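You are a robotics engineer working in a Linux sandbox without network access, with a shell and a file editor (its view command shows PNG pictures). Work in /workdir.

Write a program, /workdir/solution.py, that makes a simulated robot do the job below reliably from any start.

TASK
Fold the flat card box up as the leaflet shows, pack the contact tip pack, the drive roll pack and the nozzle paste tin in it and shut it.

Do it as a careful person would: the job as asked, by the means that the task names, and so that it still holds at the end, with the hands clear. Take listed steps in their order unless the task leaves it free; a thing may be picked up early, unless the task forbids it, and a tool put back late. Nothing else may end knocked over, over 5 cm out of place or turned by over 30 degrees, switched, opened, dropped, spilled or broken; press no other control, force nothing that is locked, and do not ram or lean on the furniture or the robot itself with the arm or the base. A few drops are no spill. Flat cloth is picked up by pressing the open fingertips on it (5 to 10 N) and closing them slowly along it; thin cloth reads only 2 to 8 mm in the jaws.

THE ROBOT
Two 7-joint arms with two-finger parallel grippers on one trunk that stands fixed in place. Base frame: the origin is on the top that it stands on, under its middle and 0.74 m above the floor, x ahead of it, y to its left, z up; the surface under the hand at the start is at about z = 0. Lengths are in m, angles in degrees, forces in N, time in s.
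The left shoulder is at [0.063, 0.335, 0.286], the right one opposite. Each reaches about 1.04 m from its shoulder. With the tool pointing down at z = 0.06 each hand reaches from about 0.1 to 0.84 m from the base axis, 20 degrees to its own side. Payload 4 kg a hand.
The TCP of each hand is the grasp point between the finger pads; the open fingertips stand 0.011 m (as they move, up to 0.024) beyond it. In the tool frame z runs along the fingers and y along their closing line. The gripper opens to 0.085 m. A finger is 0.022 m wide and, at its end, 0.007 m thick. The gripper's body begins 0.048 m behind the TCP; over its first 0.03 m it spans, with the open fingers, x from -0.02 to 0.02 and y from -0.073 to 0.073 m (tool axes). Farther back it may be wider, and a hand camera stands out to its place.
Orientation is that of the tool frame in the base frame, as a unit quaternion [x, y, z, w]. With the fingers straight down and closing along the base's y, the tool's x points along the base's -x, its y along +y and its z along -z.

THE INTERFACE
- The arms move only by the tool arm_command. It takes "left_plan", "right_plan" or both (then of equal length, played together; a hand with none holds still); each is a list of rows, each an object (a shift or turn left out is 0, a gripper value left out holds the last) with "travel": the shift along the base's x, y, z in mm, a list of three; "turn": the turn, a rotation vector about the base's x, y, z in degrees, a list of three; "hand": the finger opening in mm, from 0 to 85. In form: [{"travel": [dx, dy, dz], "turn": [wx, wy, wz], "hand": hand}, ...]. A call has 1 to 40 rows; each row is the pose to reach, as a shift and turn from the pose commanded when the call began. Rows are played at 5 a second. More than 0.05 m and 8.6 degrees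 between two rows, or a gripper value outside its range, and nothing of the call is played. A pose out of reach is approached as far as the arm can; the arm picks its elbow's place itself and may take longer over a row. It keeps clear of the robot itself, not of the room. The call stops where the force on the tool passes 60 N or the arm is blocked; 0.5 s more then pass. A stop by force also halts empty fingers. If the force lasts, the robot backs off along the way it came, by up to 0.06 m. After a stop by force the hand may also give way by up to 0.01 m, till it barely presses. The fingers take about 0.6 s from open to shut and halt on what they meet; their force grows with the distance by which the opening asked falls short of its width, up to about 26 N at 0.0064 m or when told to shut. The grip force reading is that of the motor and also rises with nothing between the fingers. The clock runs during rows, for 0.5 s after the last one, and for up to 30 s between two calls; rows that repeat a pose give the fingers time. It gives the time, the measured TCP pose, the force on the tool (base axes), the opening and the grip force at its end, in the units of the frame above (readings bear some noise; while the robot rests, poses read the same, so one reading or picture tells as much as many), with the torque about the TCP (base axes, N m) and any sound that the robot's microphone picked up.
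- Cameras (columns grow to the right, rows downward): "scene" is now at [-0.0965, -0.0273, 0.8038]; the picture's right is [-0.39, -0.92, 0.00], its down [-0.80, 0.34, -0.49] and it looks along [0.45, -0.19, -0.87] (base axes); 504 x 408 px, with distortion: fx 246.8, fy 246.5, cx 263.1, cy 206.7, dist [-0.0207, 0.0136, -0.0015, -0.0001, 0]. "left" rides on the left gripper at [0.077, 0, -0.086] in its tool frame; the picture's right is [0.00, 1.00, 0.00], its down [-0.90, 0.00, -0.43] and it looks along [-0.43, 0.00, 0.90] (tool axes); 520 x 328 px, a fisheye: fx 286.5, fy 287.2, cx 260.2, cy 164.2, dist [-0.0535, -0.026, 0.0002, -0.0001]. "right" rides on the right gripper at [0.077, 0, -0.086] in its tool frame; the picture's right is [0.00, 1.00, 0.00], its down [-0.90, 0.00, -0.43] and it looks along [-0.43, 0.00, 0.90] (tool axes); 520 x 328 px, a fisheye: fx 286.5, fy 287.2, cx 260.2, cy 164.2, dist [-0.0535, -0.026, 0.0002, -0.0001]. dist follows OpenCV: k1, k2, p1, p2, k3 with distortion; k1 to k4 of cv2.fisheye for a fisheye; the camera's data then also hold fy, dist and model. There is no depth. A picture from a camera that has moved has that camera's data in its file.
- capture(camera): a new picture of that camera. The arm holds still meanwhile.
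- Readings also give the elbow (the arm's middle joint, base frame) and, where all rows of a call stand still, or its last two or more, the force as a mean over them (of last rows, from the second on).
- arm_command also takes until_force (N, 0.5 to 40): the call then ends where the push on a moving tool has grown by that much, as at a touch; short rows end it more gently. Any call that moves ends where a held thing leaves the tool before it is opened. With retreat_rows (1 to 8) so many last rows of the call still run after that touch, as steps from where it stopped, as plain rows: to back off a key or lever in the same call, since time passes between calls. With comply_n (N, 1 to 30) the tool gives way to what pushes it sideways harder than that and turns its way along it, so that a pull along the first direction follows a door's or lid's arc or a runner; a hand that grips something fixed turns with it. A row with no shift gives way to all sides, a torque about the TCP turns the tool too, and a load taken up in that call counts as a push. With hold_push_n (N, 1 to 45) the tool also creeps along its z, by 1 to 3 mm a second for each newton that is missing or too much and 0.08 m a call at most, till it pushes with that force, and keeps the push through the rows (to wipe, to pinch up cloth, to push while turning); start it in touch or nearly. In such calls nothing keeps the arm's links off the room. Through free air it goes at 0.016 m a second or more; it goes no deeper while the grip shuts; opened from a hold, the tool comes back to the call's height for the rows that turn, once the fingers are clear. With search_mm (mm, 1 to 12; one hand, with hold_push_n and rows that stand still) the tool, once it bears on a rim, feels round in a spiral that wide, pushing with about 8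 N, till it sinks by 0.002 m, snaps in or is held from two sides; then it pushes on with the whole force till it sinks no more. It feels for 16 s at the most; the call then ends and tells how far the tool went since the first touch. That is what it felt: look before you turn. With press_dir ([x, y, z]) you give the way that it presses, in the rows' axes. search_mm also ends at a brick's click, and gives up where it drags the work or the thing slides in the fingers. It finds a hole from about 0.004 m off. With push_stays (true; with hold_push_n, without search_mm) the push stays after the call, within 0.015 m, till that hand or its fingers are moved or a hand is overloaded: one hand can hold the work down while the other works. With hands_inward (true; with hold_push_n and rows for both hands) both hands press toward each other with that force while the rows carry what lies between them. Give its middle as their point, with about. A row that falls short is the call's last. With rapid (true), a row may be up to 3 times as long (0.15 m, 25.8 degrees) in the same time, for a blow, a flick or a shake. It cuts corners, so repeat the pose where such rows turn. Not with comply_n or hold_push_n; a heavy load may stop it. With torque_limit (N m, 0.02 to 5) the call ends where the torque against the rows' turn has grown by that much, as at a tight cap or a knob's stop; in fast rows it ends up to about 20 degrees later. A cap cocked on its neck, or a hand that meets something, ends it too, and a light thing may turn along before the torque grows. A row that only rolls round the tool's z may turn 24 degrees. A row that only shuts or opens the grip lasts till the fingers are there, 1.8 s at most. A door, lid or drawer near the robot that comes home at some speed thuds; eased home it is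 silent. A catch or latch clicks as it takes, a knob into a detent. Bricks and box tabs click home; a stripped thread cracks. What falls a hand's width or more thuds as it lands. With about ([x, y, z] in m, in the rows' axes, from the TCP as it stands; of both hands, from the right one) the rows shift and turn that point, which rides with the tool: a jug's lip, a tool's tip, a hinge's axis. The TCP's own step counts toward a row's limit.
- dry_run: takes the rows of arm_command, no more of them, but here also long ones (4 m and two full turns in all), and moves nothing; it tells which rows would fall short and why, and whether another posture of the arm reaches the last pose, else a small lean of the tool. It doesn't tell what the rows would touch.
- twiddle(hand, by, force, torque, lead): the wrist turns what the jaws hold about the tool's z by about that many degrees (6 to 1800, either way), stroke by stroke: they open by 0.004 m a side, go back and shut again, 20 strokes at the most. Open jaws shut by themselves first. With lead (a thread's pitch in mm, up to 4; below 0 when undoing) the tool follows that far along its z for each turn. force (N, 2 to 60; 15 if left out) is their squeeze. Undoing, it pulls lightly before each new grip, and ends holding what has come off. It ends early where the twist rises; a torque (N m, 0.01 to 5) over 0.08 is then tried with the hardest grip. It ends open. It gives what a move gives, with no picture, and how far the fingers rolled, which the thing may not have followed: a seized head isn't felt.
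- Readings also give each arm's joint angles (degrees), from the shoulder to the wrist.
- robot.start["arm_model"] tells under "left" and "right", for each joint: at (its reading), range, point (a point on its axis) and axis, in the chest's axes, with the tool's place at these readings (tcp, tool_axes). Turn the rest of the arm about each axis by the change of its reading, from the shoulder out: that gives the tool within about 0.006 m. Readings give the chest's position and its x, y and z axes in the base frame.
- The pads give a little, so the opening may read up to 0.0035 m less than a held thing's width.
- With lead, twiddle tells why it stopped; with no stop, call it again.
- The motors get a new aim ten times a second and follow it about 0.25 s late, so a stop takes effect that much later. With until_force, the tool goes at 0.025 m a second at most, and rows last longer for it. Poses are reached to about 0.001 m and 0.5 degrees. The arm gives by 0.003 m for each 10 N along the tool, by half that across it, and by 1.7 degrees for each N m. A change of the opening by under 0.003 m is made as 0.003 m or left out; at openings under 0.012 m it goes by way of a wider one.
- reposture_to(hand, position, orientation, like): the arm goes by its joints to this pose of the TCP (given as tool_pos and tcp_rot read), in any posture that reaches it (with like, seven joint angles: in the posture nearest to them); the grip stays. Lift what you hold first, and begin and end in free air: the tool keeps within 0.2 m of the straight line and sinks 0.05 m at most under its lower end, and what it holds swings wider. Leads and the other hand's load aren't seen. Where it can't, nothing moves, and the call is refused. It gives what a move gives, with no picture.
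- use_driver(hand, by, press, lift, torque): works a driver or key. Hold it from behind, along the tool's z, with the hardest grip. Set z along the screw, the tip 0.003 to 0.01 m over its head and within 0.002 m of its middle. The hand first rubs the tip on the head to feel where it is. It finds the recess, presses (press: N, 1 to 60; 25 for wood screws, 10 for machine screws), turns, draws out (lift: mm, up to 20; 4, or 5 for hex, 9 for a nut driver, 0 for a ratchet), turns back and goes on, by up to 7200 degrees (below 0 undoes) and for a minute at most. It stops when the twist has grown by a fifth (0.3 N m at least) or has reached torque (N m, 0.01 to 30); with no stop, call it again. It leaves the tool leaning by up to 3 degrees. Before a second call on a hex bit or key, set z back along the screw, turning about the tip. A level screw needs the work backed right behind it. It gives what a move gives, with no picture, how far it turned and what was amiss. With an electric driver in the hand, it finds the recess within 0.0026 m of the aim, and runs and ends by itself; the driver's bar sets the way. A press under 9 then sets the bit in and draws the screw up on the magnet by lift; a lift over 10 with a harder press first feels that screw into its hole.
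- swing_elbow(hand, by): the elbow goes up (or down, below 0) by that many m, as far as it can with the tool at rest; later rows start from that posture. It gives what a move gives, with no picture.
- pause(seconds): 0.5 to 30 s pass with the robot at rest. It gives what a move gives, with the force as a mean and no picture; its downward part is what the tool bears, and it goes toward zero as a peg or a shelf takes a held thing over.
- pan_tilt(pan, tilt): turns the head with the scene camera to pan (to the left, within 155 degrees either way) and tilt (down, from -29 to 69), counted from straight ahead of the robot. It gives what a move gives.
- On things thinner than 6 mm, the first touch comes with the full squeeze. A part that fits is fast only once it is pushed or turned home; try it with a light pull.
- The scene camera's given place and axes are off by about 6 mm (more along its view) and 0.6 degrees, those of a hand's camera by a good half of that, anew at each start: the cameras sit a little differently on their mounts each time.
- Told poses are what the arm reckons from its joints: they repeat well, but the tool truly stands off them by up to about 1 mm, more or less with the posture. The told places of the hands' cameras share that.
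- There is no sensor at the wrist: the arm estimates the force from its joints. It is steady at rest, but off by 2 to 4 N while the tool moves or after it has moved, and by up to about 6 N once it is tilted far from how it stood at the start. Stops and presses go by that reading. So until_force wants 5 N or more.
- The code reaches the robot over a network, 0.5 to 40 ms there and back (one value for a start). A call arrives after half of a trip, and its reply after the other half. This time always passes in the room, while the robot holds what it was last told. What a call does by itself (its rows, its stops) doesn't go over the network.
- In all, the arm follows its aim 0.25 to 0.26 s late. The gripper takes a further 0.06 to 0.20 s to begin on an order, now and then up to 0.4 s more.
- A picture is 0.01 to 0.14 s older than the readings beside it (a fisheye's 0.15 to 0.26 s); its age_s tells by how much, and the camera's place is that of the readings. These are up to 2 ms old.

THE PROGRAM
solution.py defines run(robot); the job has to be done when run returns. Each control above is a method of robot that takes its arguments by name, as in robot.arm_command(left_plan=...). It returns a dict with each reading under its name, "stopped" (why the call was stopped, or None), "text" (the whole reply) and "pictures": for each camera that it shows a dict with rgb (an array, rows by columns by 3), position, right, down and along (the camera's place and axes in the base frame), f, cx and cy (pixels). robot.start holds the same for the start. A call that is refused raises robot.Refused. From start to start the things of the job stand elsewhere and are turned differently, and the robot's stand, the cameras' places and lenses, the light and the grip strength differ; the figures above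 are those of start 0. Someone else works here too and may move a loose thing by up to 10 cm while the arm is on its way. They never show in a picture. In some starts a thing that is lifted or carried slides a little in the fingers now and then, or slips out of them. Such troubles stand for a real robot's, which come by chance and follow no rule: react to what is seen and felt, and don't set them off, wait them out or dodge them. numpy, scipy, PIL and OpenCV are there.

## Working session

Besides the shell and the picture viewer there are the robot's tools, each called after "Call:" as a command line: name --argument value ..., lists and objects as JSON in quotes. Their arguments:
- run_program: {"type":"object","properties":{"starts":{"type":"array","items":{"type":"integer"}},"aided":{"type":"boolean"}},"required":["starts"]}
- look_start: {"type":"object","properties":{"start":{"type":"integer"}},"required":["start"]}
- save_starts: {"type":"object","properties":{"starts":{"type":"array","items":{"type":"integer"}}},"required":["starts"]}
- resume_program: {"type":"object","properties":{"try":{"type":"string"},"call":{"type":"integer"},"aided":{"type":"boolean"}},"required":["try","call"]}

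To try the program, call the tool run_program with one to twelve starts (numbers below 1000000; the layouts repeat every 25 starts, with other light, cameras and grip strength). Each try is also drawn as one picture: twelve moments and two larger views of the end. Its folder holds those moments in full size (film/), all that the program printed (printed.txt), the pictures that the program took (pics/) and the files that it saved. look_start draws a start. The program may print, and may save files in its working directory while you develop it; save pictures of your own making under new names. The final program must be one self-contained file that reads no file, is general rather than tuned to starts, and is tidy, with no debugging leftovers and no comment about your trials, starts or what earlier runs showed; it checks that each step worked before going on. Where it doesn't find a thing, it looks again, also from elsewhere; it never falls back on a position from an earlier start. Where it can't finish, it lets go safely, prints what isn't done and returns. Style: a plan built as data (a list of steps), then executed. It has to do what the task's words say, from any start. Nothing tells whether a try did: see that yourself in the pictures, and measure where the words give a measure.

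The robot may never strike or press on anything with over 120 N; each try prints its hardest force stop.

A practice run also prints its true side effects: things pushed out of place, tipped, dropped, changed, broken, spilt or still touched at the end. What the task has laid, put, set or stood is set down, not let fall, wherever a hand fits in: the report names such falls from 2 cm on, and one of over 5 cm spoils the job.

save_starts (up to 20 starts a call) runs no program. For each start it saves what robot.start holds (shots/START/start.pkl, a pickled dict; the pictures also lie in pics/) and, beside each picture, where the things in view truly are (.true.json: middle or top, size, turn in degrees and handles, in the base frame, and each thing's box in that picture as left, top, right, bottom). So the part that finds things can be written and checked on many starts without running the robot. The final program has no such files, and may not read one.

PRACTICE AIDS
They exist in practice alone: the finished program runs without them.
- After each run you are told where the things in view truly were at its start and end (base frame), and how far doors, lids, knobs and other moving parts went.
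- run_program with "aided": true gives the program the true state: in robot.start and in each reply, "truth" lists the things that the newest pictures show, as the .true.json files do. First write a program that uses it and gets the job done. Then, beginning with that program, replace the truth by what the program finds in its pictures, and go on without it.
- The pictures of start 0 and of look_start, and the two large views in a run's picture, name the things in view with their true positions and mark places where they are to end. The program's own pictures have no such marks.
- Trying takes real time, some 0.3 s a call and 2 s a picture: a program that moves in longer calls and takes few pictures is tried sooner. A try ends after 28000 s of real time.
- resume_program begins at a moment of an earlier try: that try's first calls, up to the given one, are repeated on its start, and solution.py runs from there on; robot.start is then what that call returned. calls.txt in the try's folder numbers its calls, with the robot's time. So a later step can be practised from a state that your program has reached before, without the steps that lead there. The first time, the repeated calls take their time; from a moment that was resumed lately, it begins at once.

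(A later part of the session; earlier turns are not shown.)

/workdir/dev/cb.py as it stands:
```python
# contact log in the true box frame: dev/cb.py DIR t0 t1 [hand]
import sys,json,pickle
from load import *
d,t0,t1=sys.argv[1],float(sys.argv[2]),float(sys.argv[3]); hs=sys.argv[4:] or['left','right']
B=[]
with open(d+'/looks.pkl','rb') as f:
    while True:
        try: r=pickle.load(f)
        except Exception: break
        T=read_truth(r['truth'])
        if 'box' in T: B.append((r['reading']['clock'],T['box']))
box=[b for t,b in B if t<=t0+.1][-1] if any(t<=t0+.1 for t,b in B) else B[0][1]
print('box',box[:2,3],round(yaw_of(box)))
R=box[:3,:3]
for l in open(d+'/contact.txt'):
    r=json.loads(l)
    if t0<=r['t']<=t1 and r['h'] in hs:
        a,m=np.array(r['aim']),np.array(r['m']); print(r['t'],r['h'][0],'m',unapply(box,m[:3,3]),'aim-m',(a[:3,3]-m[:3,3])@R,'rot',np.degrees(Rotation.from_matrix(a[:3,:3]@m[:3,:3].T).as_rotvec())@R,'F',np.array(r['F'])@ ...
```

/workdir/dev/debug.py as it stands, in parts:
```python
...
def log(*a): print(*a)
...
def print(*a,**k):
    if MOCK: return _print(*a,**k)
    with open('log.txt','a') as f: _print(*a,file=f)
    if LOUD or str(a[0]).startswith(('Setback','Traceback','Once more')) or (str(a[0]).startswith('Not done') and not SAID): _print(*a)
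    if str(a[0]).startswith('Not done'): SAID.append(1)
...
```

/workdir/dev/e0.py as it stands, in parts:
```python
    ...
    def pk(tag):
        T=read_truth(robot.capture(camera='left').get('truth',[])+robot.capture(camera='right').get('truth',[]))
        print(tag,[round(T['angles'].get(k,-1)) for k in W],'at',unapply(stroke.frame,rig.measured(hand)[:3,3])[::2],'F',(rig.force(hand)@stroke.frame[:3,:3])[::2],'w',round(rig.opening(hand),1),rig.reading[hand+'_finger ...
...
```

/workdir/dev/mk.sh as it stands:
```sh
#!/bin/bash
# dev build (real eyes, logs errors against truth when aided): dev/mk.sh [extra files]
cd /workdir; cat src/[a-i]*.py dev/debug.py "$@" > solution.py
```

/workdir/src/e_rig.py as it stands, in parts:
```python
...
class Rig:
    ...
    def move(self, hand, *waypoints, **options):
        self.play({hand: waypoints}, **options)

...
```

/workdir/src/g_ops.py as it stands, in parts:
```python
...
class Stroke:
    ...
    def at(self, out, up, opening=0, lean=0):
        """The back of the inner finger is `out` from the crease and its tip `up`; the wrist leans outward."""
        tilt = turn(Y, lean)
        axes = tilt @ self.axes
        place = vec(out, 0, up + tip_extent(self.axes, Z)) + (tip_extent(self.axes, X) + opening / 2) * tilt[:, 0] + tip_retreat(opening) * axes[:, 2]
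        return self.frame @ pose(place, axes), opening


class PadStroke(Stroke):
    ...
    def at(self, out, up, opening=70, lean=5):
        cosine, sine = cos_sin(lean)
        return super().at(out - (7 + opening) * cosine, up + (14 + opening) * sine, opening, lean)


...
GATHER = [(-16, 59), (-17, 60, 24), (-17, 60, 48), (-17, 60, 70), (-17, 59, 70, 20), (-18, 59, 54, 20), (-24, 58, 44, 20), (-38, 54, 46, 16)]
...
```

View /workdir/runs/084_start123/film.png

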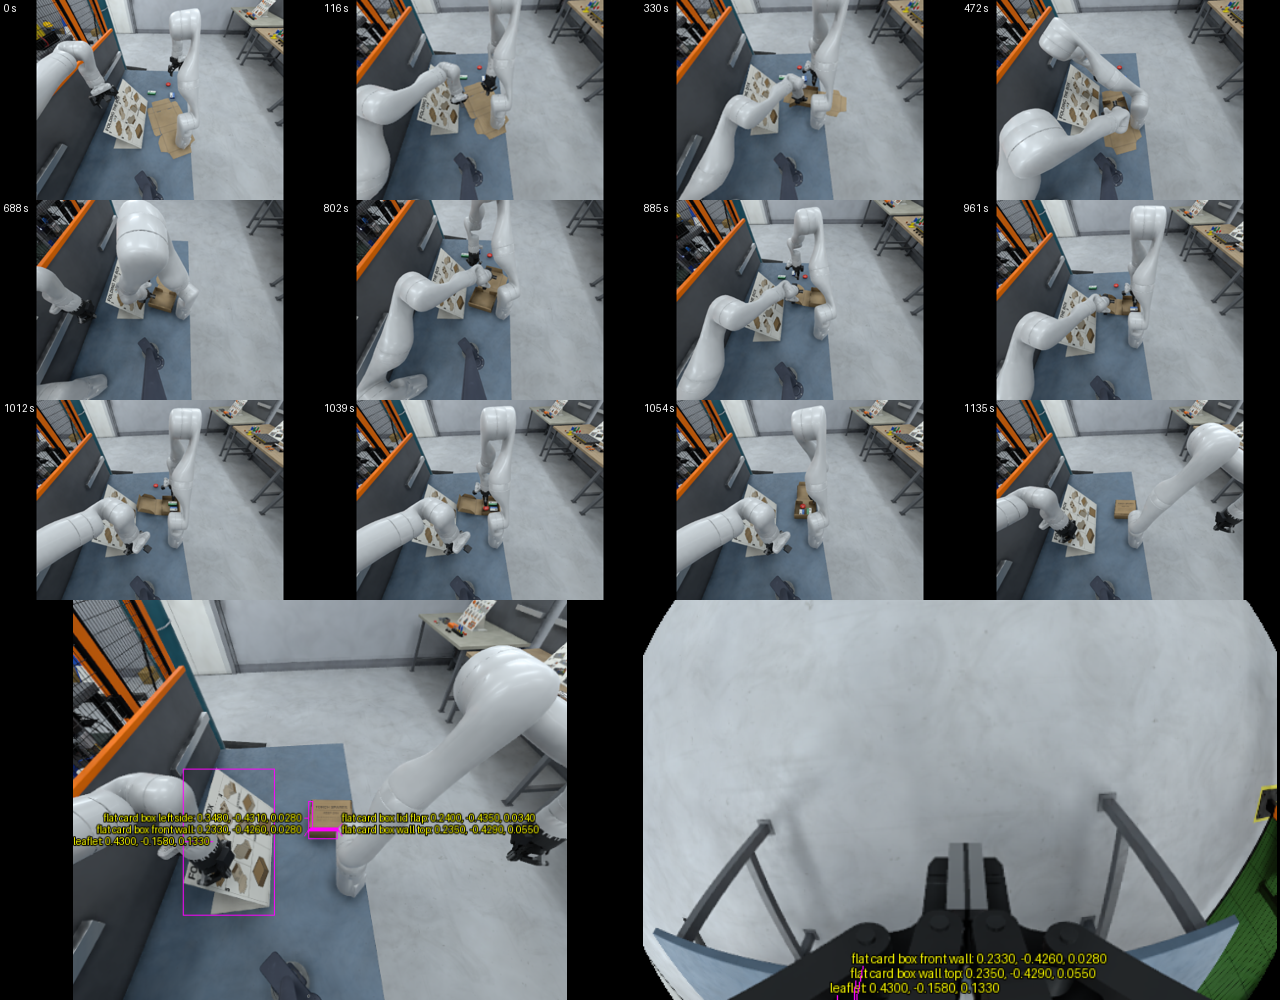

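```bash
cd /workdir/dev; export OMP_NUM_THREADS=1 OPENBLAS_NUM_THREADS=1; for n in 106 122 123 114; do d=../runs/084_start$n; grep -E "choice roll|ironed|squeezed" $d/log.txt | cut -c1-140; t=$(grep "heard" $d/log.txt | head -1 | awk '{print $2}'); h=$(grep "choice roll" $d/log.txt | grep -o -E "(left|right) \[" | cut -d' ' -f1); python3 cb.py $d $(python3 -c "print($t-36)") $t $h | tail -$([ $n = 114 ] && echo 4 || echo 13) | cut -c1-130; done
```

```text
choice roll the front wall over the ears and lock it 0.59 left [  15. -202.    3.] [-0.2  0.  -1. ] hold [ 0.  45.   7.5] [-0.  -0.6 -0.8]
  peek ironed Lside=92 Rside=90 front=89 inner=14 top=76 [ 5.2 -0.6 29.5] [-1.8  0.1 36.8]
  peek squeezed Lside=91 Rside=90 front=90 inner=59 top=98 [ -1.7 -10.1  10.4] [-1.6  0.1 37. ]
box [ 246. -408.] 143
530.6 l m [ 15.  -68.4  60. ] aim-m [  7.9  -4.9 -27.8] rot [-1.1 -1.2 -0.3] F [-4.3 -2.1 30.4] w 0.0 
534.1 l m [ 15.1 -69.4  59.2] aim-m [  7.7  -4.  -27. ] rot [-0.9 -1.2 -0.2] F [-4.5 -2.7 29.5] w 0.0 
541.3 l m [ 12.2 -66.3  23.6] aim-m [  2.5  -0.5 -11.2] rot [-0.3 -0.3 -0.5] F [-2.6 -4.7 11.6] w 43.9 
543.0 l m [ 12.2 -62.5  25. ] aim-m [  2.6 -10.7 -13.4] rot [-0.7 -0.8  0.2] F [-4.7  9.1 10.4] w 40.1 
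545.5 l m [ 16.7 -68.9  21.2] aim-m [-1.8 -4.4 -7.6] rot [-0.9  0.2 -0.3] F [2.4 0.8 9.6] w 20.4 
548.7 l m [ 15.9 -73.9  13.9] aim-m [-1.   0.7 -0.3] rot [ 0.1  0.3 -0.2] F [-0.7 -4.3  2.2] w 9.2 
551.4 l m [ 15.6 -74.   13. ] aim-m [  3.4  -2.4 -15.7] rot [-0.3 -0.5 -0.1] F [-0.9 -4.3 19.2] w 9.2 
554.8 l m [ 14.8 -74.   11.1] aim-m [0.1 0.8 2.5] rot [ 0.3 -0.  -0.2] F [-5.1 -2.1 -6.4] w 9.2 
557.7 l m [ 14.9 -74.2   9.8] aim-m [ 2.9 -1.2 -8.1] rot [-0.  -0.6 -0.1] F [-2.6 -1.5  6.2] w 9.2 
560.6 l m [ 14.9 -74.4  11. ] aim-m [0.  1.2 2.5] rot [ 0.3 -0.1 -0.2] F [-3.6 -1.7 -8.2] w 9.2 
564.2 l m [ 14.8 -74.2   9.5] aim-m [  5.8  -3.4 -17.8] rot [-0.4 -1.2 -0.2] F [-1.9 -3.5 13.7] w 9.2 
choice roll the front wall over the ears and lock it 0.72 left [ -15. -202.    3.] [ 0.2  0.  -1. ] hold [ 0.  45.   7.5] [-0.  -0.6 -0.8]
  peek ironed Lside=92 Rside=90 front=90 inner=21 top=84 [ 2.2 -2.6 26. ] [ 2.5 -0.7 36.9]
  peek squeezed Lside=91 Rside=90 front=90 inner=108 top=72 [-0.6  1.9  8.8] [ 2.5 -1.  36.9]
box [ 214. -221.] -158
655.1 l m [-14.5 -67.2  17.4] aim-m [-0.3  0.7 -5. ] rot [-0.   0.1  0.2] F [-1.1 -3.6 10.3] w 36.4 
656.9 l m [-14.7 -73.6  15.9] aim-m [-0.5  0.6 -4.4] rot [0.3 0.2 0.1] F [-0.2 -2.   8.8] w 9.2 
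659.0 l m [-14.7 -73.6  15.9] aim-m [ -0.5  -1.8 -10.7] rot [-0.2  0.2 -0.1] F [-0.8 -1.6 18.1] w 9.2 
662.1 l m [-15.2 -73.7  10.9] aim-m [0.  0.7 2.6] rot [ 0.1  0.1 -0.1] F [-2.1  3.4 -6.8] w 9.2 
665.3 l m [-14.9 -73.7  10. ] aim-m [ -0.3  -4.3 -11.2] rot [-0.3  0.2 -0.2] F [-0.3  1.7 17.9] w 9.2 
668.6 l m [-14.7 -73.7  11. ] aim-m [-0.4  0.7  2.6] rot [ 0.4 -0.2 -0.1] F [-1.   1.9 -8.1] w 9.2 
671.4 l m [-14.8 -73.9   9.3] aim-m [-0.4 -2.7 -7. ] rot [-0.3 -0.  -0.1] F [ 0.5  1.2 11.5] w 9.2 
674.4 l m [-14.8 -73.7  11. ] aim-m [-0.3  0.7  2.5] rot [ 0.5  0.2 -0.1] F [ 1.5  0.9 -6.4] w 9.2 
676.9 l m [-14.9 -73.6   9.4] aim-m [-0.3 -1.8 -4.2] rot [-0.3 -0.  -0.1] F [-0.8  1.   5.8] w 9.2 
679.8 l m [-15.  -73.6  11.4] aim-m [-0.1  0.6  2.2] rot [ 0.3 -0.  -0.1] F [-0.9  1.7 -5.2] w 9.2 
683.0 l m [-15.2 -73.8   9.7] aim-m [  0.   -4.1 -10.9] rot [-0.3 -0.  -0.2] F [-1.3 -0.2 16.9] w 9.2 
686.2 l m [-15.4 -73.8  11.1] aim-m [0.3 0.8 2.4] rot [ 0.4  0.1 -0.1] F [-2.5 -0.1 -5.9] w 9.2 
choice roll the front wall over the ears and lock it 0.59 right [   0. -202.    3.] [-0.4  0.  -0.9] hold [ 0.  25.   7.5] [-0.  -0.6 -0.8]
  peek ironed Lside=91 Rside=92 front=91 inner=16 top=84 [ 0.4  5.3 35.2] [-1.  -0.8 33.6]
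  peek squeezed Lside=91 Rside=91 front=90 inner=109 top=71 [ 0.4  5.5 35.4] [ 0.2 -1.9 10.6]
box [ 247. -304.] 58
496.1 r m [  0.3 -76.8  68.1] aim-m [-0.4  1.5 -0.5] rot [ 0.3  0.1 -0.1] F [-0.7 -5.9  1.3] w 0.0 
498.5 r m [  0.2 -66.7  59.9] aim-m [ -1.4  -1.2 -11.1] rot [-0.2 -0.1  0.1] F [-1.4  0.  34. ] w 0.0 
502.0 r m [  0.2 -66.9  59.7] aim-m [ -1.4  -1.  -10.9] rot [-0.1 -0.1 -0.1] F [-1.2  0.4 33.6] w 0.0 
508.5 r m [ -0.1 -67.3  17.1] aim-m [-0.4  1.4 -2.5] rot [0.3 0.1 0.1] F [-1.8 -3.9  7.4] w 36.4 
510.2 r m [  0.5 -73.8  16.8] aim-m [-0.4  1.5 -3. ] rot [ 0.3 -0.1 -0.2] F [-1.5 -1.2 10.6] w 9.2 
512.1 r m [  0.4 -73.7  16.5] aim-m [-0.9  1.7 -6.6] rot [ 0.3 -0.1 -0.1] F [-2.3 -0.8 22.6] w 9.2 
514.6 r m [  0.1 -73.6  12.9] aim-m [-0.   1.3  2.9] rot [ 0.3  0.1 -0.2] F [-0.9 -3.5 -9.9] w 9.2 
517.4 r m [ -0.  -73.8  11.5] aim-m [-1.   2.  -5.4] rot [ 0.5  0.  -0.1] F [-3.6 -4.4 12. ] w 9.2 
520.3 r m [ -0.2 -73.6  13.3] aim-m [0.2 1.2 2.4] rot [ 0.3  0.2 -0.2] F [-1.6 -2.5 -9.4] w 9.2 
523.7 r m [ -0.2 -73.6  11.4] aim-m [-0.5  1.7 -3.2] rot [ 0.5 -0.  -0.2] F [-2.9 -3.9 11.3] w 9.2 
526.7 r m [ -0.  -73.7  12.7] aim-m [0.1 1.4 3.1] rot [ 0.1  0.  -0.1] F [-2.3 -2.3 -9.1] w 9.2 
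choice roll the front wall over the ears and lock it 0.7 right [ -15. -202.    3.] [ 0.2  0.  -1. ] hold [ 0.  25.   7.8] [-0.3 -0.3 -0.9]
  peek ironed Lside=91 Rside=92 front=90 inner=3 top=96 [-1.5  3.2 28.6] [-0.3  1.8 28.7]
  peek squeezed Lside=91 Rside=91 front=90 inner=109 top=72 [-1.8  3.1 29.1] [-1.3 -0.8  8.5]
478.3 r m [-14.5 -69.   56.7] aim-m [  0.7   2.2 -12.7] rot [ 0.5 -0.6  0. ] F [ 1.8  0.2 28.7] w 0.0 
484.9 r m [-15.  -68.3  16.4] aim-m [ 0.7  1.2 -4. ] rot [ 0.2 -0.  -0.2] F [ 1.  -1.7  6. ] w 36.0 
486.6 r m [-15.3 -74.   16. ] aim-m [ 0.7  0.5 -4.4] rot [ 0.3 -0.2  0.1] F [-0.7  1.3  8.5] w 9.2 
488.8 r m [-14.8 -74.   11.1] aim-m [ 0.8  2.1 -4.4] rot [0.4 0.1 0.1] F [-0.1 -0.6  9.5] w 9.6 
```

```bash
cd /workdir; for n in 122 120 106; do t=$(python3 - <<EOF
import json
L=[json.loads(l) for l in open('runs/084_start$n/contact.txt')]
tc=float([l for l in open('runs/084_start$n/log.txt') if 'heard' in l][0].split()[1]); print(tc)
EOF
); echo $n $t; awk -v t=$t '$2>t-42 && $2<t-15' runs/084_start$n/calls.txt | tr '\n' ';'; echo; done
cat > dev/e.py <<'EOF'
LEAN0=4
ROLL_DOWN = [(-47, 49, 48, 13), (-51, 45, 50, 12), (-49, 36, 45, 6), (-45, 28, 43), (-41, 21, 40, -5), (-39, 13, 40, -8), (-37, 6, 39, -8)]
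SQUEEZE = [(-32, 6, 32, -7), (-26, 6, 24, -5), (-20, 6.5, 16, -3)]
def body(rig,hand,stroke,pk,go,shut):
    def astride(up, opening=10):
        return stroke.at(-10.5 - opening / 2, up, opening)
    rig.push(hand, *[stroke.at(*point) for point in GATHER + ROLL_DOWN], limit=24); pk('rolled')
    rig.move(hand, *[stroke.at(*p) for p in SQUEEZE], *[(astride(up)[0],0) for up in (7,8,10)], step=8); pk('squeezed')
    for opening, push in ((8.5, 16), (7.5, 22), (7, 26)):
        rig.move(hand, *[astride(10, 14)] * 2, astride(26, 14), step=8); pk('open')
        rig.move(hand, *[astride(26, opening)] * 3); pk('light')
        for up in (22,18,14):
            rig.move(hand, astride(up, opening), step=2); pk(('slid',opening,up))
            if rig.clicks >= 2: return
EOF
dev/mk.sh dev/e0.py dev/e.py
```

```text
122 686.2
407 644.8 s arm_command;408 648.3 s pause;409 648.3 s capture;410 648.4 s capture;411 655.1 s arm_command;412 656.9 s arm_command;413 656.9 s capture;414 656.9 s capture;415 659.0 s arm_command;416 662.1 s arm_command;417 665.3 s arm_command;418 668.6 s arm_command;
120 609.9
358 569.5 s arm_command;359 571.8 s arm_command;360 575.3 s pause;361 575.3 s capture;362 575.4 s capture;363 581.8 s arm_command;364 583.5 s arm_command;365 583.5 s capture;366 583.6 s capture;367 585.5 s arm_command;368 588.2 s arm_command;369 591.0 s arm_command;370 593.9 s arm_command;
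106 564.2
323 527.7 s arm_command;324 530.6 s arm_command;325 534.1 s pause;326 534.1 s capture;327 534.2 s capture;328 541.3 s arm_command;329 543.0 s arm_command;330 543.0 s capture;331 543.0 s capture;332 545.5 s arm_command;333 548.7 s arm_command;
```

```bash
cd /workdir && cat dev/e.py && cat dev/e0.py && cat dev/mk.sh && tail -c 1500 solution.py
```

```text
LEAN0=4
ROLL_DOWN = [(-47, 49, 48, 13), (-51, 45, 50, 12), (-49, 36, 45, 6), (-45, 28, 43), (-41, 21, 40, -5), (-39, 13, 40, -8), (-37, 6, 39, -8)]
SQUEEZE = [(-32, 6, 32, -7), (-26, 6, 24, -5), (-20, 6.5, 16, -3)]
def body(rig,hand,stroke,pk,go,shut):
    def astride(up, opening=10):
        return stroke.at(-10.5 - opening / 2, up, opening)
    rig.push(hand, *[stroke.at(*point) for point in GATHER + ROLL_DOWN], limit=24); pk('rolled')
    rig.move(hand, *[stroke.at(*p) for p in SQUEEZE], *[(astride(up)[0],0) for up in (7,8,10)], step=8); pk('squeezed')
    for opening, push in ((8.5, 16), (7.5, 22), (7, 26)):
        rig.move(hand, *[astride(10, 14)] * 2, astride(26, 14), step=8); pk('open')
        rig.move(hand, *[astride(26, opening)] * 3); pk('light')
        for up in (22,18,14):
            rig.move(hand, astride(up, opening), step=2); pk(('slid',opening,up))
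            if rig.clicks >= 2: return
def exp(robot):
    global RIG,LOUD
    LOUD=True
    cell=Cell(robot); rig=RIG=cell.rig
    T=read_truth(robot.capture(camera='left').get('truth',[])+robot.capture(camera='right').get('truth',[])+robot.capture(camera='scene').get('truth',[]))
    hand=min(HANDS,key=lambda h:rig.force(h)[2]); box=T['box']@flat_pose(0,OFF,0)
    for h in HANDS:
        if h!=hand: rig.aim[h]=rig.measured(h)
    x=unapply(box,rig.aim[hand][:3,3])[0]
    frame=crease_frame('front',round(x/15)*15); 
    if abs(frame[0,3]-x)>8: frame=crease_frame('front',-round(x/15)*15)
    stroke=Stroke(Way(None,0,0,{'frame':frame,'axes':turn(Y,-LEAN0)@(box@frame)[:3,:3].T@rig.aim[hand][:3,:3]}),box)
    W=('front','top','inner')
    def pk(tag):
        T=read_truth(robot.capture(camera='left').get('truth',[])+robot.capture(camera='right').get('truth',[]))
        print(tag,[round(T['angles'].get(k,-1)) for k in W],'at',unapply(stroke.frame,rig.measured(hand)[:3,3])[::2],'F',(rig.force(hand)@stroke.frame[:3,:3])[::2],'w',round(rig.opening(hand),1),rig.reading[hand+'_finger_force'],rig.clicks)
    pk('start')
    def go(*pts,**k): rig.move(hand,*[stroke.at(*p) for p in pts],**k); pk(pts[-1])
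    def shut(*pts,w=0): rig.move(hand,*[(stroke.at(*p)[0],w) for p in pts],step=8); pk(pts[-1])
    body(rig,hand,stroke,pk,go,shut)
_run=exp; OFF=0
#!/bin/bash
# dev build (real eyes, logs errors against truth when aided): dev/mk.sh [extra files]
cd /workdir; cat src/[a-i]*.py dev/debug.py "$@" > solution.py
bot.capture(camera='left').get('truth',[])+robot.capture(camera='right').get('truth',[]))
        print(tag,[round(T['angles'].get(k,-1)) for k in W],'at',unapply(stroke.frame,rig.measured(hand)[:3,3])[::2],'F',(rig.force(hand)@stroke.frame[:3,:3])[::2],'w',round(rig.opening(hand),1),rig.reading[hand+'_finger_force'],rig.clicks)
    pk('start')
    def go(*pts,**k): rig.move(hand,*[stroke.at(*p) for p in pts],**k); pk(pts[-1])
    def shut(*pts,w=0): rig.move(hand,*[(stroke.at(*p)[0],w) for p in pts],step=8); pk(pts[-1])
    body(rig,hand,stroke,pk,go,shut)
_run=exp; OFF=0
LEAN0=4
ROLL_DOWN = [(-47, 49, 48, 13), (-51, 45, 50, 12), (-49, 36, 45, 6), (-45, 28, 43), (-41, 21, 40, -5), (-39, 13, 40, -8), (-37, 6, 39, -8)]
SQUEEZE = [(-32, 6, 32, -7), (-26, 6, 24, -5), (-20, 6.5, 16, -3)]
def body(rig,hand,stroke,pk,go,shut):
    def astride(up, opening=10):
        return stroke.at(-10.5 - opening / 2, up, opening)
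    rig.push(hand, *[stroke.at(*point) for point in GATHER + ROLL_DOWN], limit=24); pk('rolled')
    rig.move(hand, *[stroke.at(*p) for p in SQUEEZE], *[(astride(up)[0],0) for up in (7,8,10)], step=8); pk('squeezed')
    for opening, push in ((8.5, 16), (7.5, 22), (7, 26)):
        rig.move(hand, *[astride(10, 14)] * 2, astride(26, 14), step=8); pk('open')
        rig.move(hand, *[astride(26, opening)] * 3); pk('light')
        for up in (22,18,14):
            rig.move(hand, astride(up, opening), step=2); pk(('slid',opening,up))
            if rig.clicks >= 2: return
```

```bash
cd /workdir && cat src/g_ops.py
```

```text
# ---------------------------------------------------------------- ways to work on the box

def crease_frame(name, slide=0):
    """On the table under a crease of the flat blank, with x toward the panel's free edge."""
    panel = PANELS[name]
    along = np.cross(Z, panel.out)
    return pose(panel.hinge * vec(1, 1, 0) + slide * along, np.column_stack([panel.out, along, Z]))


def tip_extent(axes, direction):
    """Half the extent of the shut fingertips in a direction."""
    return 11 * abs(axes[:, 0] @ direction) + 7 * abs(axes[:, 1] @ direction)


def stances(camera_sides, leans=(0, -12, 12, -24, 24)):
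    """Hand axes for work on a crease along y, each with its cost."""
    return [(upright(side, Y, lean), abs(lean) / 160) for side in camera_sides for lean in leans]


def raised_blocks(states):
    """The blocks of all panels that stand off the table in any of the states."""
    blocks = {frame.round().tobytes(): (frame, half) for angles in states for frame, half in panel_blocks(angles) if frame[2, 2] < 0.99}
    return list(blocks.values())


def clear_ways(ways, poses, blocks, margin):
    """Those of the ways whose poses [way, pose, 4, 4] keep the hand clear of the blocks."""
    balls, room = hand_balls(poses, np.array([[way.opening] for way in ways], float)), np.full(len(ways), np.inf)
    for block in blocks:
        room = np.minimum(room, (block_distance(balls, *block) - HAND_BALLS[:, 3]).min((1, 2)))
    return [way for way, clear in zip(ways, room > margin) if clear]


def holding_ways(xs, ys, states, leans=(12, 26, 40)):
    """Ways to press the card down with shut fingers, clear of the panels in all of the states."""
    ways = []
    for lean, bearing, spin in product(leans, range(0, 360, 45), range(0, 360, 90)):
        axes = upright(turn(Z, bearing + spin) @ X, turn(Z, bearing) @ X, lean)
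        for x, y in product(xs, ys):
            down = pose([x, y, CARD + tip_extent(axes, Z)], axes)
            ways.append(Way(np.array([shifted(down, 75 * Z), down]), cost=lean / 300))
    poses = np.array([[shifted(way.poses[1], rise * Z) for rise in (0, 30)] for way in ways])
    return clear_ways(ways, poses, raised_blocks(states), 5)


def viewing_ways(point, nearest):
    """Ways to aim a hand's camera at a point from well above."""
    ways = []
    for (lean, bearing), spin, distance in product(
            [(0, 0), *product((20, 40, 60), range(0, 360, 45))], range(0, 360, 30), (nearest, nearest + 120)):
        axes = upright(turn(Z, spin) @ X, turn(Z, bearing) @ X, lean)
        sight = axes @ LENS_AXIS
        place = point - distance * sight - axes @ LENS_PLACE
        if place[2] > 130:
            ways.append(Way(pose(place, axes)[None], 85, 1 + sight[2] + (distance - nearest) / 900))
    return ways


def lifting_ways(name, length, slides, keys, opening=0):
    ways = []
    for slide, (axes, cost) in product(slides, stances((Y, -Y))):
        frame = crease_frame(name, slide)
        poses = [frame @ pose([out, 0, up], turn(Y, sum(lean)) @ axes) for out, up, *lean in [(length + 14, 80), (length + 14, 3)] + keys]
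        ways.append(Way(np.array(poses), opening, cost + abs(slide) / 600, {"frame": frame, "axes": axes}))
    return ways


class Stroke:
    """Poses of the working hand in the plane across a crease."""

    def __init__(self, way, box):
        self.frame, self.axes = box @ way.detail["frame"], way.detail["axes"]
        self.out = self.frame[:3, 0]

    def at(self, out, up, opening=0, lean=0):
        """The back of the inner finger is `out` from the crease and its tip `up`; the wrist leans outward."""
        tilt = turn(Y, lean)
        axes = tilt @ self.axes
        place = vec(out, 0, up + tip_extent(self.axes, Z)) + (tip_extent(self.axes, X) + opening / 2) * tilt[:, 0] + tip_retreat(opening) * axes[:, 2]
        return self.frame @ pose(place, axes), opening


class PadStroke(Stroke):
    """The same for the pad of the outer finger; the hand leans so that the inner finger clears flat card."""

    def at(self, out, up, opening=70, lean=5):
        cosine, sine = cos_sin(lean)
        return super().at(out - (7 + opening) * cosine, up + (14 + opening) * sine, opening, lean)


def arc(stroke, centre, radius, angles):
    cosine, sine = cos_sin(angles)
    return [stroke.at(out, up) for out, up in zip(centre[0] + radius * cosine, centre[1] + radius * sine)]


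def tip_up(rig, hand, stroke, crease, length, first, last):
    """Lifts a panel from one angle to another by friction on its edge, so that it stays ajar for a finger to get behind."""
    edge, height = vec(crease, 0) + length * np.array(cos_sin(first))
    rig.move(hand, stroke.at(edge + 7, 8))
    table = rig.bear(hand, stroke.at(edge + 7, 0)[0], -4 * Z, 6)
    stroke.frame = shifted(stroke.frame, table[:3, 3] - stroke.at(edge + 7, 0)[0][:3, 3])
    rig.move(hand, rig.loaded(hand, stroke.at(edge + 1, 0)[0], -2 * stroke.out - 2 * Z), step=4)
    caught = rig.bear(hand, stroke.at(edge, 0)[0], -15 * stroke.out - 3 * Z, 9)
    off = (caught - stroke.at(edge, 0)[0])[:3, 3] @ stroke.out
    angles, centre = first + (last - first) * np.linspace(0, 1, 18) ** 1.3, (crease + min(off, -1.5), -height)
    radials = [cosine * stroke.out + sine * Z for cosine, sine in zip(*cos_sin(angles))]
    rig.move(hand, *[rig.loaded(hand, point, -np.interp(a, (20, 55), (15, 10)) * radial)
                     for (point, _), a, radial in zip(arc(stroke, centre, length, angles), angles, radials)], step=14)
    log('   tip up',round(first),'off',round(off,1),'table',round(stroke.frame[2,3],1),'top force',round(rig.force(hand)@radials[-1],1))
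    rig.move(hand, *arc(stroke, centre, length + vec(3, 8, 10), first + (last - first) * vec(.9, .65, .4)), step=14)
    rig.move(hand, stroke.at(crease + length + 14, 40), stroke.at(crease + length + 14, 80))


def fold_over(rig, hand, stroke, length, angle, dwell):
    """Sweeps a panel that stands ajar far past upright and holds it there, so that it springs back to upright."""
    def on_face(a):
        cosine, sine = cos_sin(a)
        return stroke.at((length - 14) * cosine + 1.5 * sine, 1.5 + (length - 14) * sine - 1.5 * cosine)

    rig.move(hand, stroke.at(length + 9, 25), stroke.at(length + 7, 2.5), step=15)
    rig.move(hand, *arc(stroke, (0, -11), length - 1.5, np.arange(18, 86, 8)), *map(on_face, np.linspace(92, angle, 8)), step=8)
    rig.insist(hand)
    rig.wait(dwell)
    log('   overfold',rig.force(hand),(rig.measured(hand)-on_face(angle)[0])[:3,3]@stroke.frame[:3,:3])
    rig.move(hand, *map(on_face, np.linspace(angle, 80, 5)[1:]), stroke.at(22, 32), stroke.at(22, 80))


def ear_ways(sx, sy):
    """The shut fingers sweep an ear in by its foot, open and squeeze it flat against the side, and then pinch the side upright."""
    ways = []
    for side, (outward, endward, cost) in product((Y, -Y), ((18, 0, 0), (18, 12, .03), (18, 24, .12), (24, -8, .15))):
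        def at(out, along, up, lean=2):
            axes = turn(Y, lean) @ upright(side, sx * sy * Y, endward)
            return crease_frame(("side", sx)) @ pose([out, sx * sy * (EAR_Y + along), up + 11 * abs(axes[2, 0])], axes)

        def sweep(angle, opening=0):
            (cosine, sine), late = cos_sin(angle), np.clip((angle - 35) / 30, 0, 1)
            radius = 46 - 4 * late
            return at(9 - radius * sine - 7 * late + opening / 2, 12.5 + radius * cosine, 11 + 13 * late,
                      outward + (2 - outward) * late), opening

        shut, astride = (at(-2, -34, 26), 0), at(-0.5, -36, 26, -1)
        moves = [
            [(at(74, 42, 75, outward), 0), at(54, 42, 12, outward)],
            [sweep(angle) for angle in range(-39, 66, 13)],
            [sweep(65, opening) for opening in (14, 28, 42, 56, 64, 64)],
            [sweep(80, 64), sweep(90, 64), at(-8, 2, 25)] + [(at(out, along, 26), opening) for out, along, opening in (
                (-14, -4, 52), (-15, -12, 48), (-14, -20, 42), (-10, -27, 30), (-6, -32, 16))] + [shut, shut, shut],
            [(at(-2, -34, 26), 36), at(-2, -34, 26), at(-8, -36, 36), *[at(-21, -36, 36)] * 4, at(-8, -36, 50), at(-2, -36, 66)],
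            [at(0, -36, 66), astride, *[(astride, 0)] * 4, *[(astride, 30)] * 2, at(0, -36, 85)]]
        keys = [moves[0][0][0], moves[0][1], sweep(45)[0], sweep(90, 64)[0], shut[0], moves[-1][-1]]
        ways.append(Way(np.array(keys), 40, cost, {"moves": moves}))
    return ways


def carried(frame, waypoints):
    return [(frame @ point[0], point[1]) if isinstance(point, tuple) else frame @ point for point in waypoints]


def fold_ear(rig, hand, way, box):
    for k, waypoints in enumerate(way.detail["moves"]):
        rig.move(hand, *carried(box, waypoints), step=30 if k == 0 else 12)


def pinching_ways(walls):
    """Ways to take hold of a raised wall from above."""
    ways = []
    for name, slide, (axes, cost) in product(walls, (0, -25, 25), stances((Y, -Y), (0, -15, 15, -30, 30))):
        grip = crease_frame(name, slide) @ pose([-3.5 * (name == "front"), 0, 24 + tip_extent(axes, Z)], axes)
        ways.append(Way(np.array([shifted(grip, 62 * Z), grip]), 45, cost + abs(slide) / 500))
    return ways


# Strokes on the front wall, as (out, up, opening, lean); those that iron its top crease give the force in place of the opening.
SWING_UP = [(20, 80), (-12, 86), (-30, 80), (10, 88), (50, 90, 0, 8)]
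STAND_UP = [(out, up, 0, 24) for out, up in ((84, 46), (82, 20), (66, 8), (50, 9), (39, 22), (23, 36), (11, 44), (1, 48), (1, 64), (-7, 66))]
IRON = [(-9, 66, (5, 9), 24), (-11, 62, (12, 21), 24), (-12, 59.5, (11, 24), 22), (-12, 55, (3, 28), 4)]
GATHER = [(-16, 59), (-17, 60, 24), (-17, 60, 48), (-17, 60, 70), (-17, 59, 70, 20), (-18, 59, 54, 20), (-24, 58, 44, 20), (-38, 54, 46, 16)]
CATCH = [(-30, 135, 80, 26), (-30, 135, 80, 26), (-34, 76, 80, 26), (-52, 81, 78, 26), (-66, 77, 70, 24), (-53, 61, 52, 19)]
ROLL_DOWN = [(-47, 49, 48, 13), (-51, 45, 50, 12), (-49, 36, 45, 6), (-45, 28, 43), (-41, 21, 42, -7), (-38, 13, 40, -13),
             (-36, 7, 37, -13), (-34, 5.5, 35, -13)]
SQUEEZE = [(-31, 5.5, 32, -12), (-27, 5.5, 26, -10), (-23, 6, 21, -7), (-19, 6.5, 15, -4), (-15.5, 7.5, 10, 0), (-15.5, 9, 10, 0)]


def swing_front(rig, hand, stroke):
    """Gets behind the inner wall where it stands ajar and swings the whole front up, which then stays half way."""
    rig.move(hand, stroke.at(118, 6))
    rig.move(hand, stroke.at(103, 6), *arc(stroke, (0, -20), 96, np.arange(20, 66, 5)), step=8)
    rig.move(hand, *[stroke.at(*point) for point in SWING_UP], step=12)


def iron_top(rig, hand, stroke):
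    """Stands the front wall up and presses its narrow top flat. Else the inner wall's crease may take all of the bend."""
    rig.move(hand, stroke.at(84, 84, 0, 16))
    rig.push(hand, *[stroke.at(*point) for point in STAND_UP])
    rig.move(hand, *[rig.loaded(hand, stroke.at(out, up, 0, lean)[0], -inward * stroke.out - down * Z)
                     for out, up, (inward, down), lean in IRON], step=4)
    rig.wait(3)
    peek('ironed',('front','top','inner','side'))


def lock_front(rig, hand, stroke, approach):
    """Rolls the inner wall down over the ears and pinches it by its foot till both tabs click into the floor."""
    def astride(up, opening=10):
        return stroke.at(-10.5 - opening / 2, up, opening)

    rig.push(hand, *[stroke.at(*point) for point in approach + ROLL_DOWN], limit=24)
    rig.move(hand, *[(stroke.at(*point)[0], 0) for point in SQUEEZE], step=8)
    peek('squeezed',('front','top','inner','side'))
    for opening, push in ((7, 11), (4, 22), (7, 16)) * 2:
        if rig.opening(hand) < 10.5:
            pressed = rig.loaded(hand, astride(9, opening)[0], -push * Z)
            rig.move(hand, *[astride(11, opening)] * 4, pressed, pressed, step=3)
        log('   lock', opening, round(rig.opening(hand), 1), rig.force(hand), rig.clicks)
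        if rig.clicks >= 2:
            break
        loose = astride(7, min(max(rig.opening(hand) + 1, 15), 40))
        rig.move(hand, *[loose] * 4, *[(astride(7)[0], 0)] * 3, (astride(11)[0], 0), step=3)
    rig.move(hand, *[astride(10, 30)] * 2, astride(85, 30))


def lid_point(back, lid, radius):
    """Where a point of the lid is, out from the back wall's crease and up, for the angles of the two creases."""
    return WALL_HEIGHT * np.array(cos_sin(back)) + radius * np.array(cos_sin(back + lid))


def raise_back(rig, hand, pad):
    """Takes hold of the lid by its raised flap, stands the back wall upright by it and lays the lid down again."""
    def held(back, lid, longer=0, higher=0):
        return pad.at(*lid_point(back, lid, FLAP_Y - LID_Y + longer) + (0, 22 + higher), 0, 0)[0]

    crease = FLAP_Y - WALL_Y
    rig.move(hand, *[pad.at(crease + 48, 70, 70, 8)] * 2, pad.at(crease + 48, 8, 70, 8), step=20)
    rig.move(hand, *[pad.at(crease + out, *rest) for out, *rest in ((33, 8, 60, 8), (24, 15, 48, 7), (14, 20, 32, 5), (5, 22, 16, 2))],
             *[(held(0, 0), 0)] * 4, step=6)
    peek('gripped')
    if rig.opening(hand) < 1.2:
        raise Trouble("the fingers missed the lid's flap")
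    rig.move(hand, *[held(*angles) for angles in np.vstack([np.linspace((2, 8), (14, 56), 6), np.linspace((22, 52), (90, 22), 9)])],
             held(90, 22, 1), held(90, 22, 1))
    peek('upright')
    rig.move(hand, *[held(*angles, -1) for angles in np.linspace((80, 22), (30, 15), 7)],
             *[held(*angles, 0, 5) for angles in np.linspace((25, 12), (0, 0), 5)])
    rig.move(hand, *[pad.at(crease + 41, 60, 70, 0)] * 3, pad.at(crease + 45, 140, 70, 0))


def on_lid(back, lid, radius=52):
    """A point of the lid's outer face, out from the back wall's crease and up."""
    return lid_point(back, lid, radius) + CARD / 2 * np.array(cos_sin(back + lid - 90))


# The finger lifts the lid by its end and slides down it while it is upright. From there it drags the back wall
# up first, for the wings would land on the ears if the lid came over before that.
LIFT_LID = [on_lid(back, lid, FLAP_Y - LID_Y + 1.5) - (0, 27) for back, lid in np.linspace((7, 9), (50, 38), 10)]
PUSH_OVER = [(*on_lid(back, lid, radius), 0, lean) for back, lid, radius, lean in (
    (50, 40, 118, 8), (50, 40, 105, 24), (48, 42, 50, 24), (62, 32, 51, 20), (76, 35, 52, 10), (90, 40, 52, 0), (90, 47, 52, 0), (90, 54, 52, 0))]
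ON_LEDGE, OFF_LEDGE = (-5.6, 58.5, 0, 24), [(6, 64, 0, 24), (22, 80, 0, 16), (24, 86, 0, 8)]
TUCK_IN = [(out, up, 0, 8) for out, up in ((10, 84), (2, 76), (-6, 68), (-11, 63), (-13, 61), (-13, 61))]


def pushing_ways():
    ways = []
    for axes, cost in stances((X, -X), (0, -14, 14, -26, 26)):
        way = Way(None, 0, cost, {"frame": crease_frame("back"), "axes": axes})
        keys = [(215, 110), (212, 20), LIFT_LID[4], LIFT_LID[-1], PUSH_OVER[2], PUSH_OVER[-1], on_lid(90, 90)]
        ways.append(replace(way, poses=np.array([Stroke(way, np.eye(4)).at(*key)[0] for key in keys])))
    return ways


def tucking_ways():
    """Ways to rest the fingertips on the double front wall, from where they can go on to tuck the flap in."""
    ways = []
    for axes, cost in stances((X,), (0, -12, 12, -22, 22)):
        way = Way(None, 0, cost, {"frame": crease_frame("front"), "axes": axes})
        keys = [(-5.6, 104, 0, 24), ON_LEDGE, OFF_LEDGE[-1], TUCK_IN[-1]]
        ways.append(replace(way, poses=np.array([Stroke(way, np.eye(4)).at(*key)[0] for key in keys])))
    return ways


def shut_lid(rig, hand, stroke, tuck):
    """One hand pushes the lid over and down while the other holds the tray and then guides the flap in."""
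    def press(angles, force=0):
        rig.push(hand, *[rig.loaded(hand, stroke.at(*on_lid(90, lid))[0], -force * Z) for lid in angles])

    holder = OTHER[hand]
    rig.move(hand, *[stroke.at(*point) for point in [(212, 20)] + LIFT_LID], step=12)
    peek('lifted')
    rig.push(hand, *[stroke.at(*point) for point in PUSH_OVER[:3]])
    peek('slid')
    rig.push(hand, *[stroke.at(*point) for point in PUSH_OVER[3:6]])
    peek('swung')
    rig.push(hand, *[stroke.at(*point) for point in PUSH_OVER[6:]])
    peek('over')
    rig.move(holder, *[tuck.at(*point) for point in OFF_LEDGE], step=10)
    press((58, 63))
    rig.move(holder, *[tuck.at(*point) for point in TUCK_IN], step=6)
    peek('tucked')
    press(range(66, 82, 3), 3)
    peek('in')
    rig.move(holder, tuck.at(0, 62, 0, 8), tuck.at(30, 75, 0, 12))
    peek('let go')
    press((83, 86, 88, 90, 90), 4)
    peek('home')
    rig.wait(5)


def grasp(span, lean):
    """The pose of a hand that holds an item across its length (span 0) or width (span 1), in the item's frame."""
    axes = upright(X, X, lean)
    return flat_pose(0, 0, 90 - 90 * span) @ pose(vec(0, 0, 3 + 11 * abs(axes[2, 0])) + 8 * axes[:, 2] * vec(1, 1, 0), axes)


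class PackingJob(Job):
    """Takes an item by one of the grasps from where it lies to one of some places, given in the box frame with their costs."""

    def __init__(self, name, places, grasps, shape, scene):
        item, rise = ITEMS[name], 80 * Z
        self.room = replace(scene, items={other: frame for other, frame in scene.items.items() if other != name})

        def ways(frames, yaws, spare):
            frames = [(frame @ flat_pose(0, 0, yaw), cost) for (frame, cost), yaw in product(frames, yaws)]
            holds = {(span, lean): grasp(span, lean) for span, lean in grasps}
            return [Way(np.array([shifted(frame @ hold, rise), frame @ hold]), min(item.size[span] + spare, 85),
                        cost + abs(lean) / 100 + 0.1 * (1 - span), {"grasp": (span, lean), "width": item.size[span], "item": frame})
                    for (frame, cost), ((span, lean), hold) in product(frames, holds.items())]

        picks = [way for spare, cost in ((24, 0), (12, 0.2))
                 for way in ways([(scene.items[name], cost)], range(0, 360, 30 if item.round else 180), spare)]
        places = ways(places, (0, 180), 8)
        self.picks = {hand: rate(hand, picks, np.eye(4), self.room) for hand in HANDS}
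        super().__init__(clear_ways(places, np.array([way.poses for way in places]), raised_blocks([shape]), -3), [], [shape],
                         hands=tuple(hand for hand in HANDS if self.picks[hand]))

    def choose(self, box, scene):
        best, blocks = Choice(), [(box @ frame, half) for frame, half in raised_blocks([scene.angles])]
        for hand in self.hands:
            picks = clear_ways(self.picks[hand], np.array([way.poses for way in self.picks[hand]]), blocks, 0)
            picks = {pick.detail["grasp"]: pick for pick in picks[::-1]}
            for place in rate(hand, self.works, box, self.room):
                pick = picks.get(place.detail["grasp"], Way(None))
                merit = min(place.merit, pick.merit + 0.4) + 0.1 * pick.merit
                if merit > best.merit and pick.hand:
                    best = Choice(replace(pick, detail={**pick.detail, "place": place}), None, merit)
        return best


def slide_by_wall(rig, hand, grip, start, goal):
    rig.move(hand, shifted(start @ grip, 62 * Z), start @ grip)
    rig.grip(hand, 0)
    rig.move(hand, *[between(start, goal, share) @ grip for share in np.linspace(0, 1, 13)[1:]], step=15)
    rig.grip(hand, 30)
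    rig.nudge(hand, 62 * Z)


def drag_flat(rig, hand, grip, start, goal):
    rig.move(hand, shifted(start @ grip, 6 * Z))
    rig.bear(hand, start @ grip, -16 * Z, 12)
    rig.nudge(hand, (goal - start)[:3, 3], step=8)
    rig.nudge(hand, 80 * Z)
```

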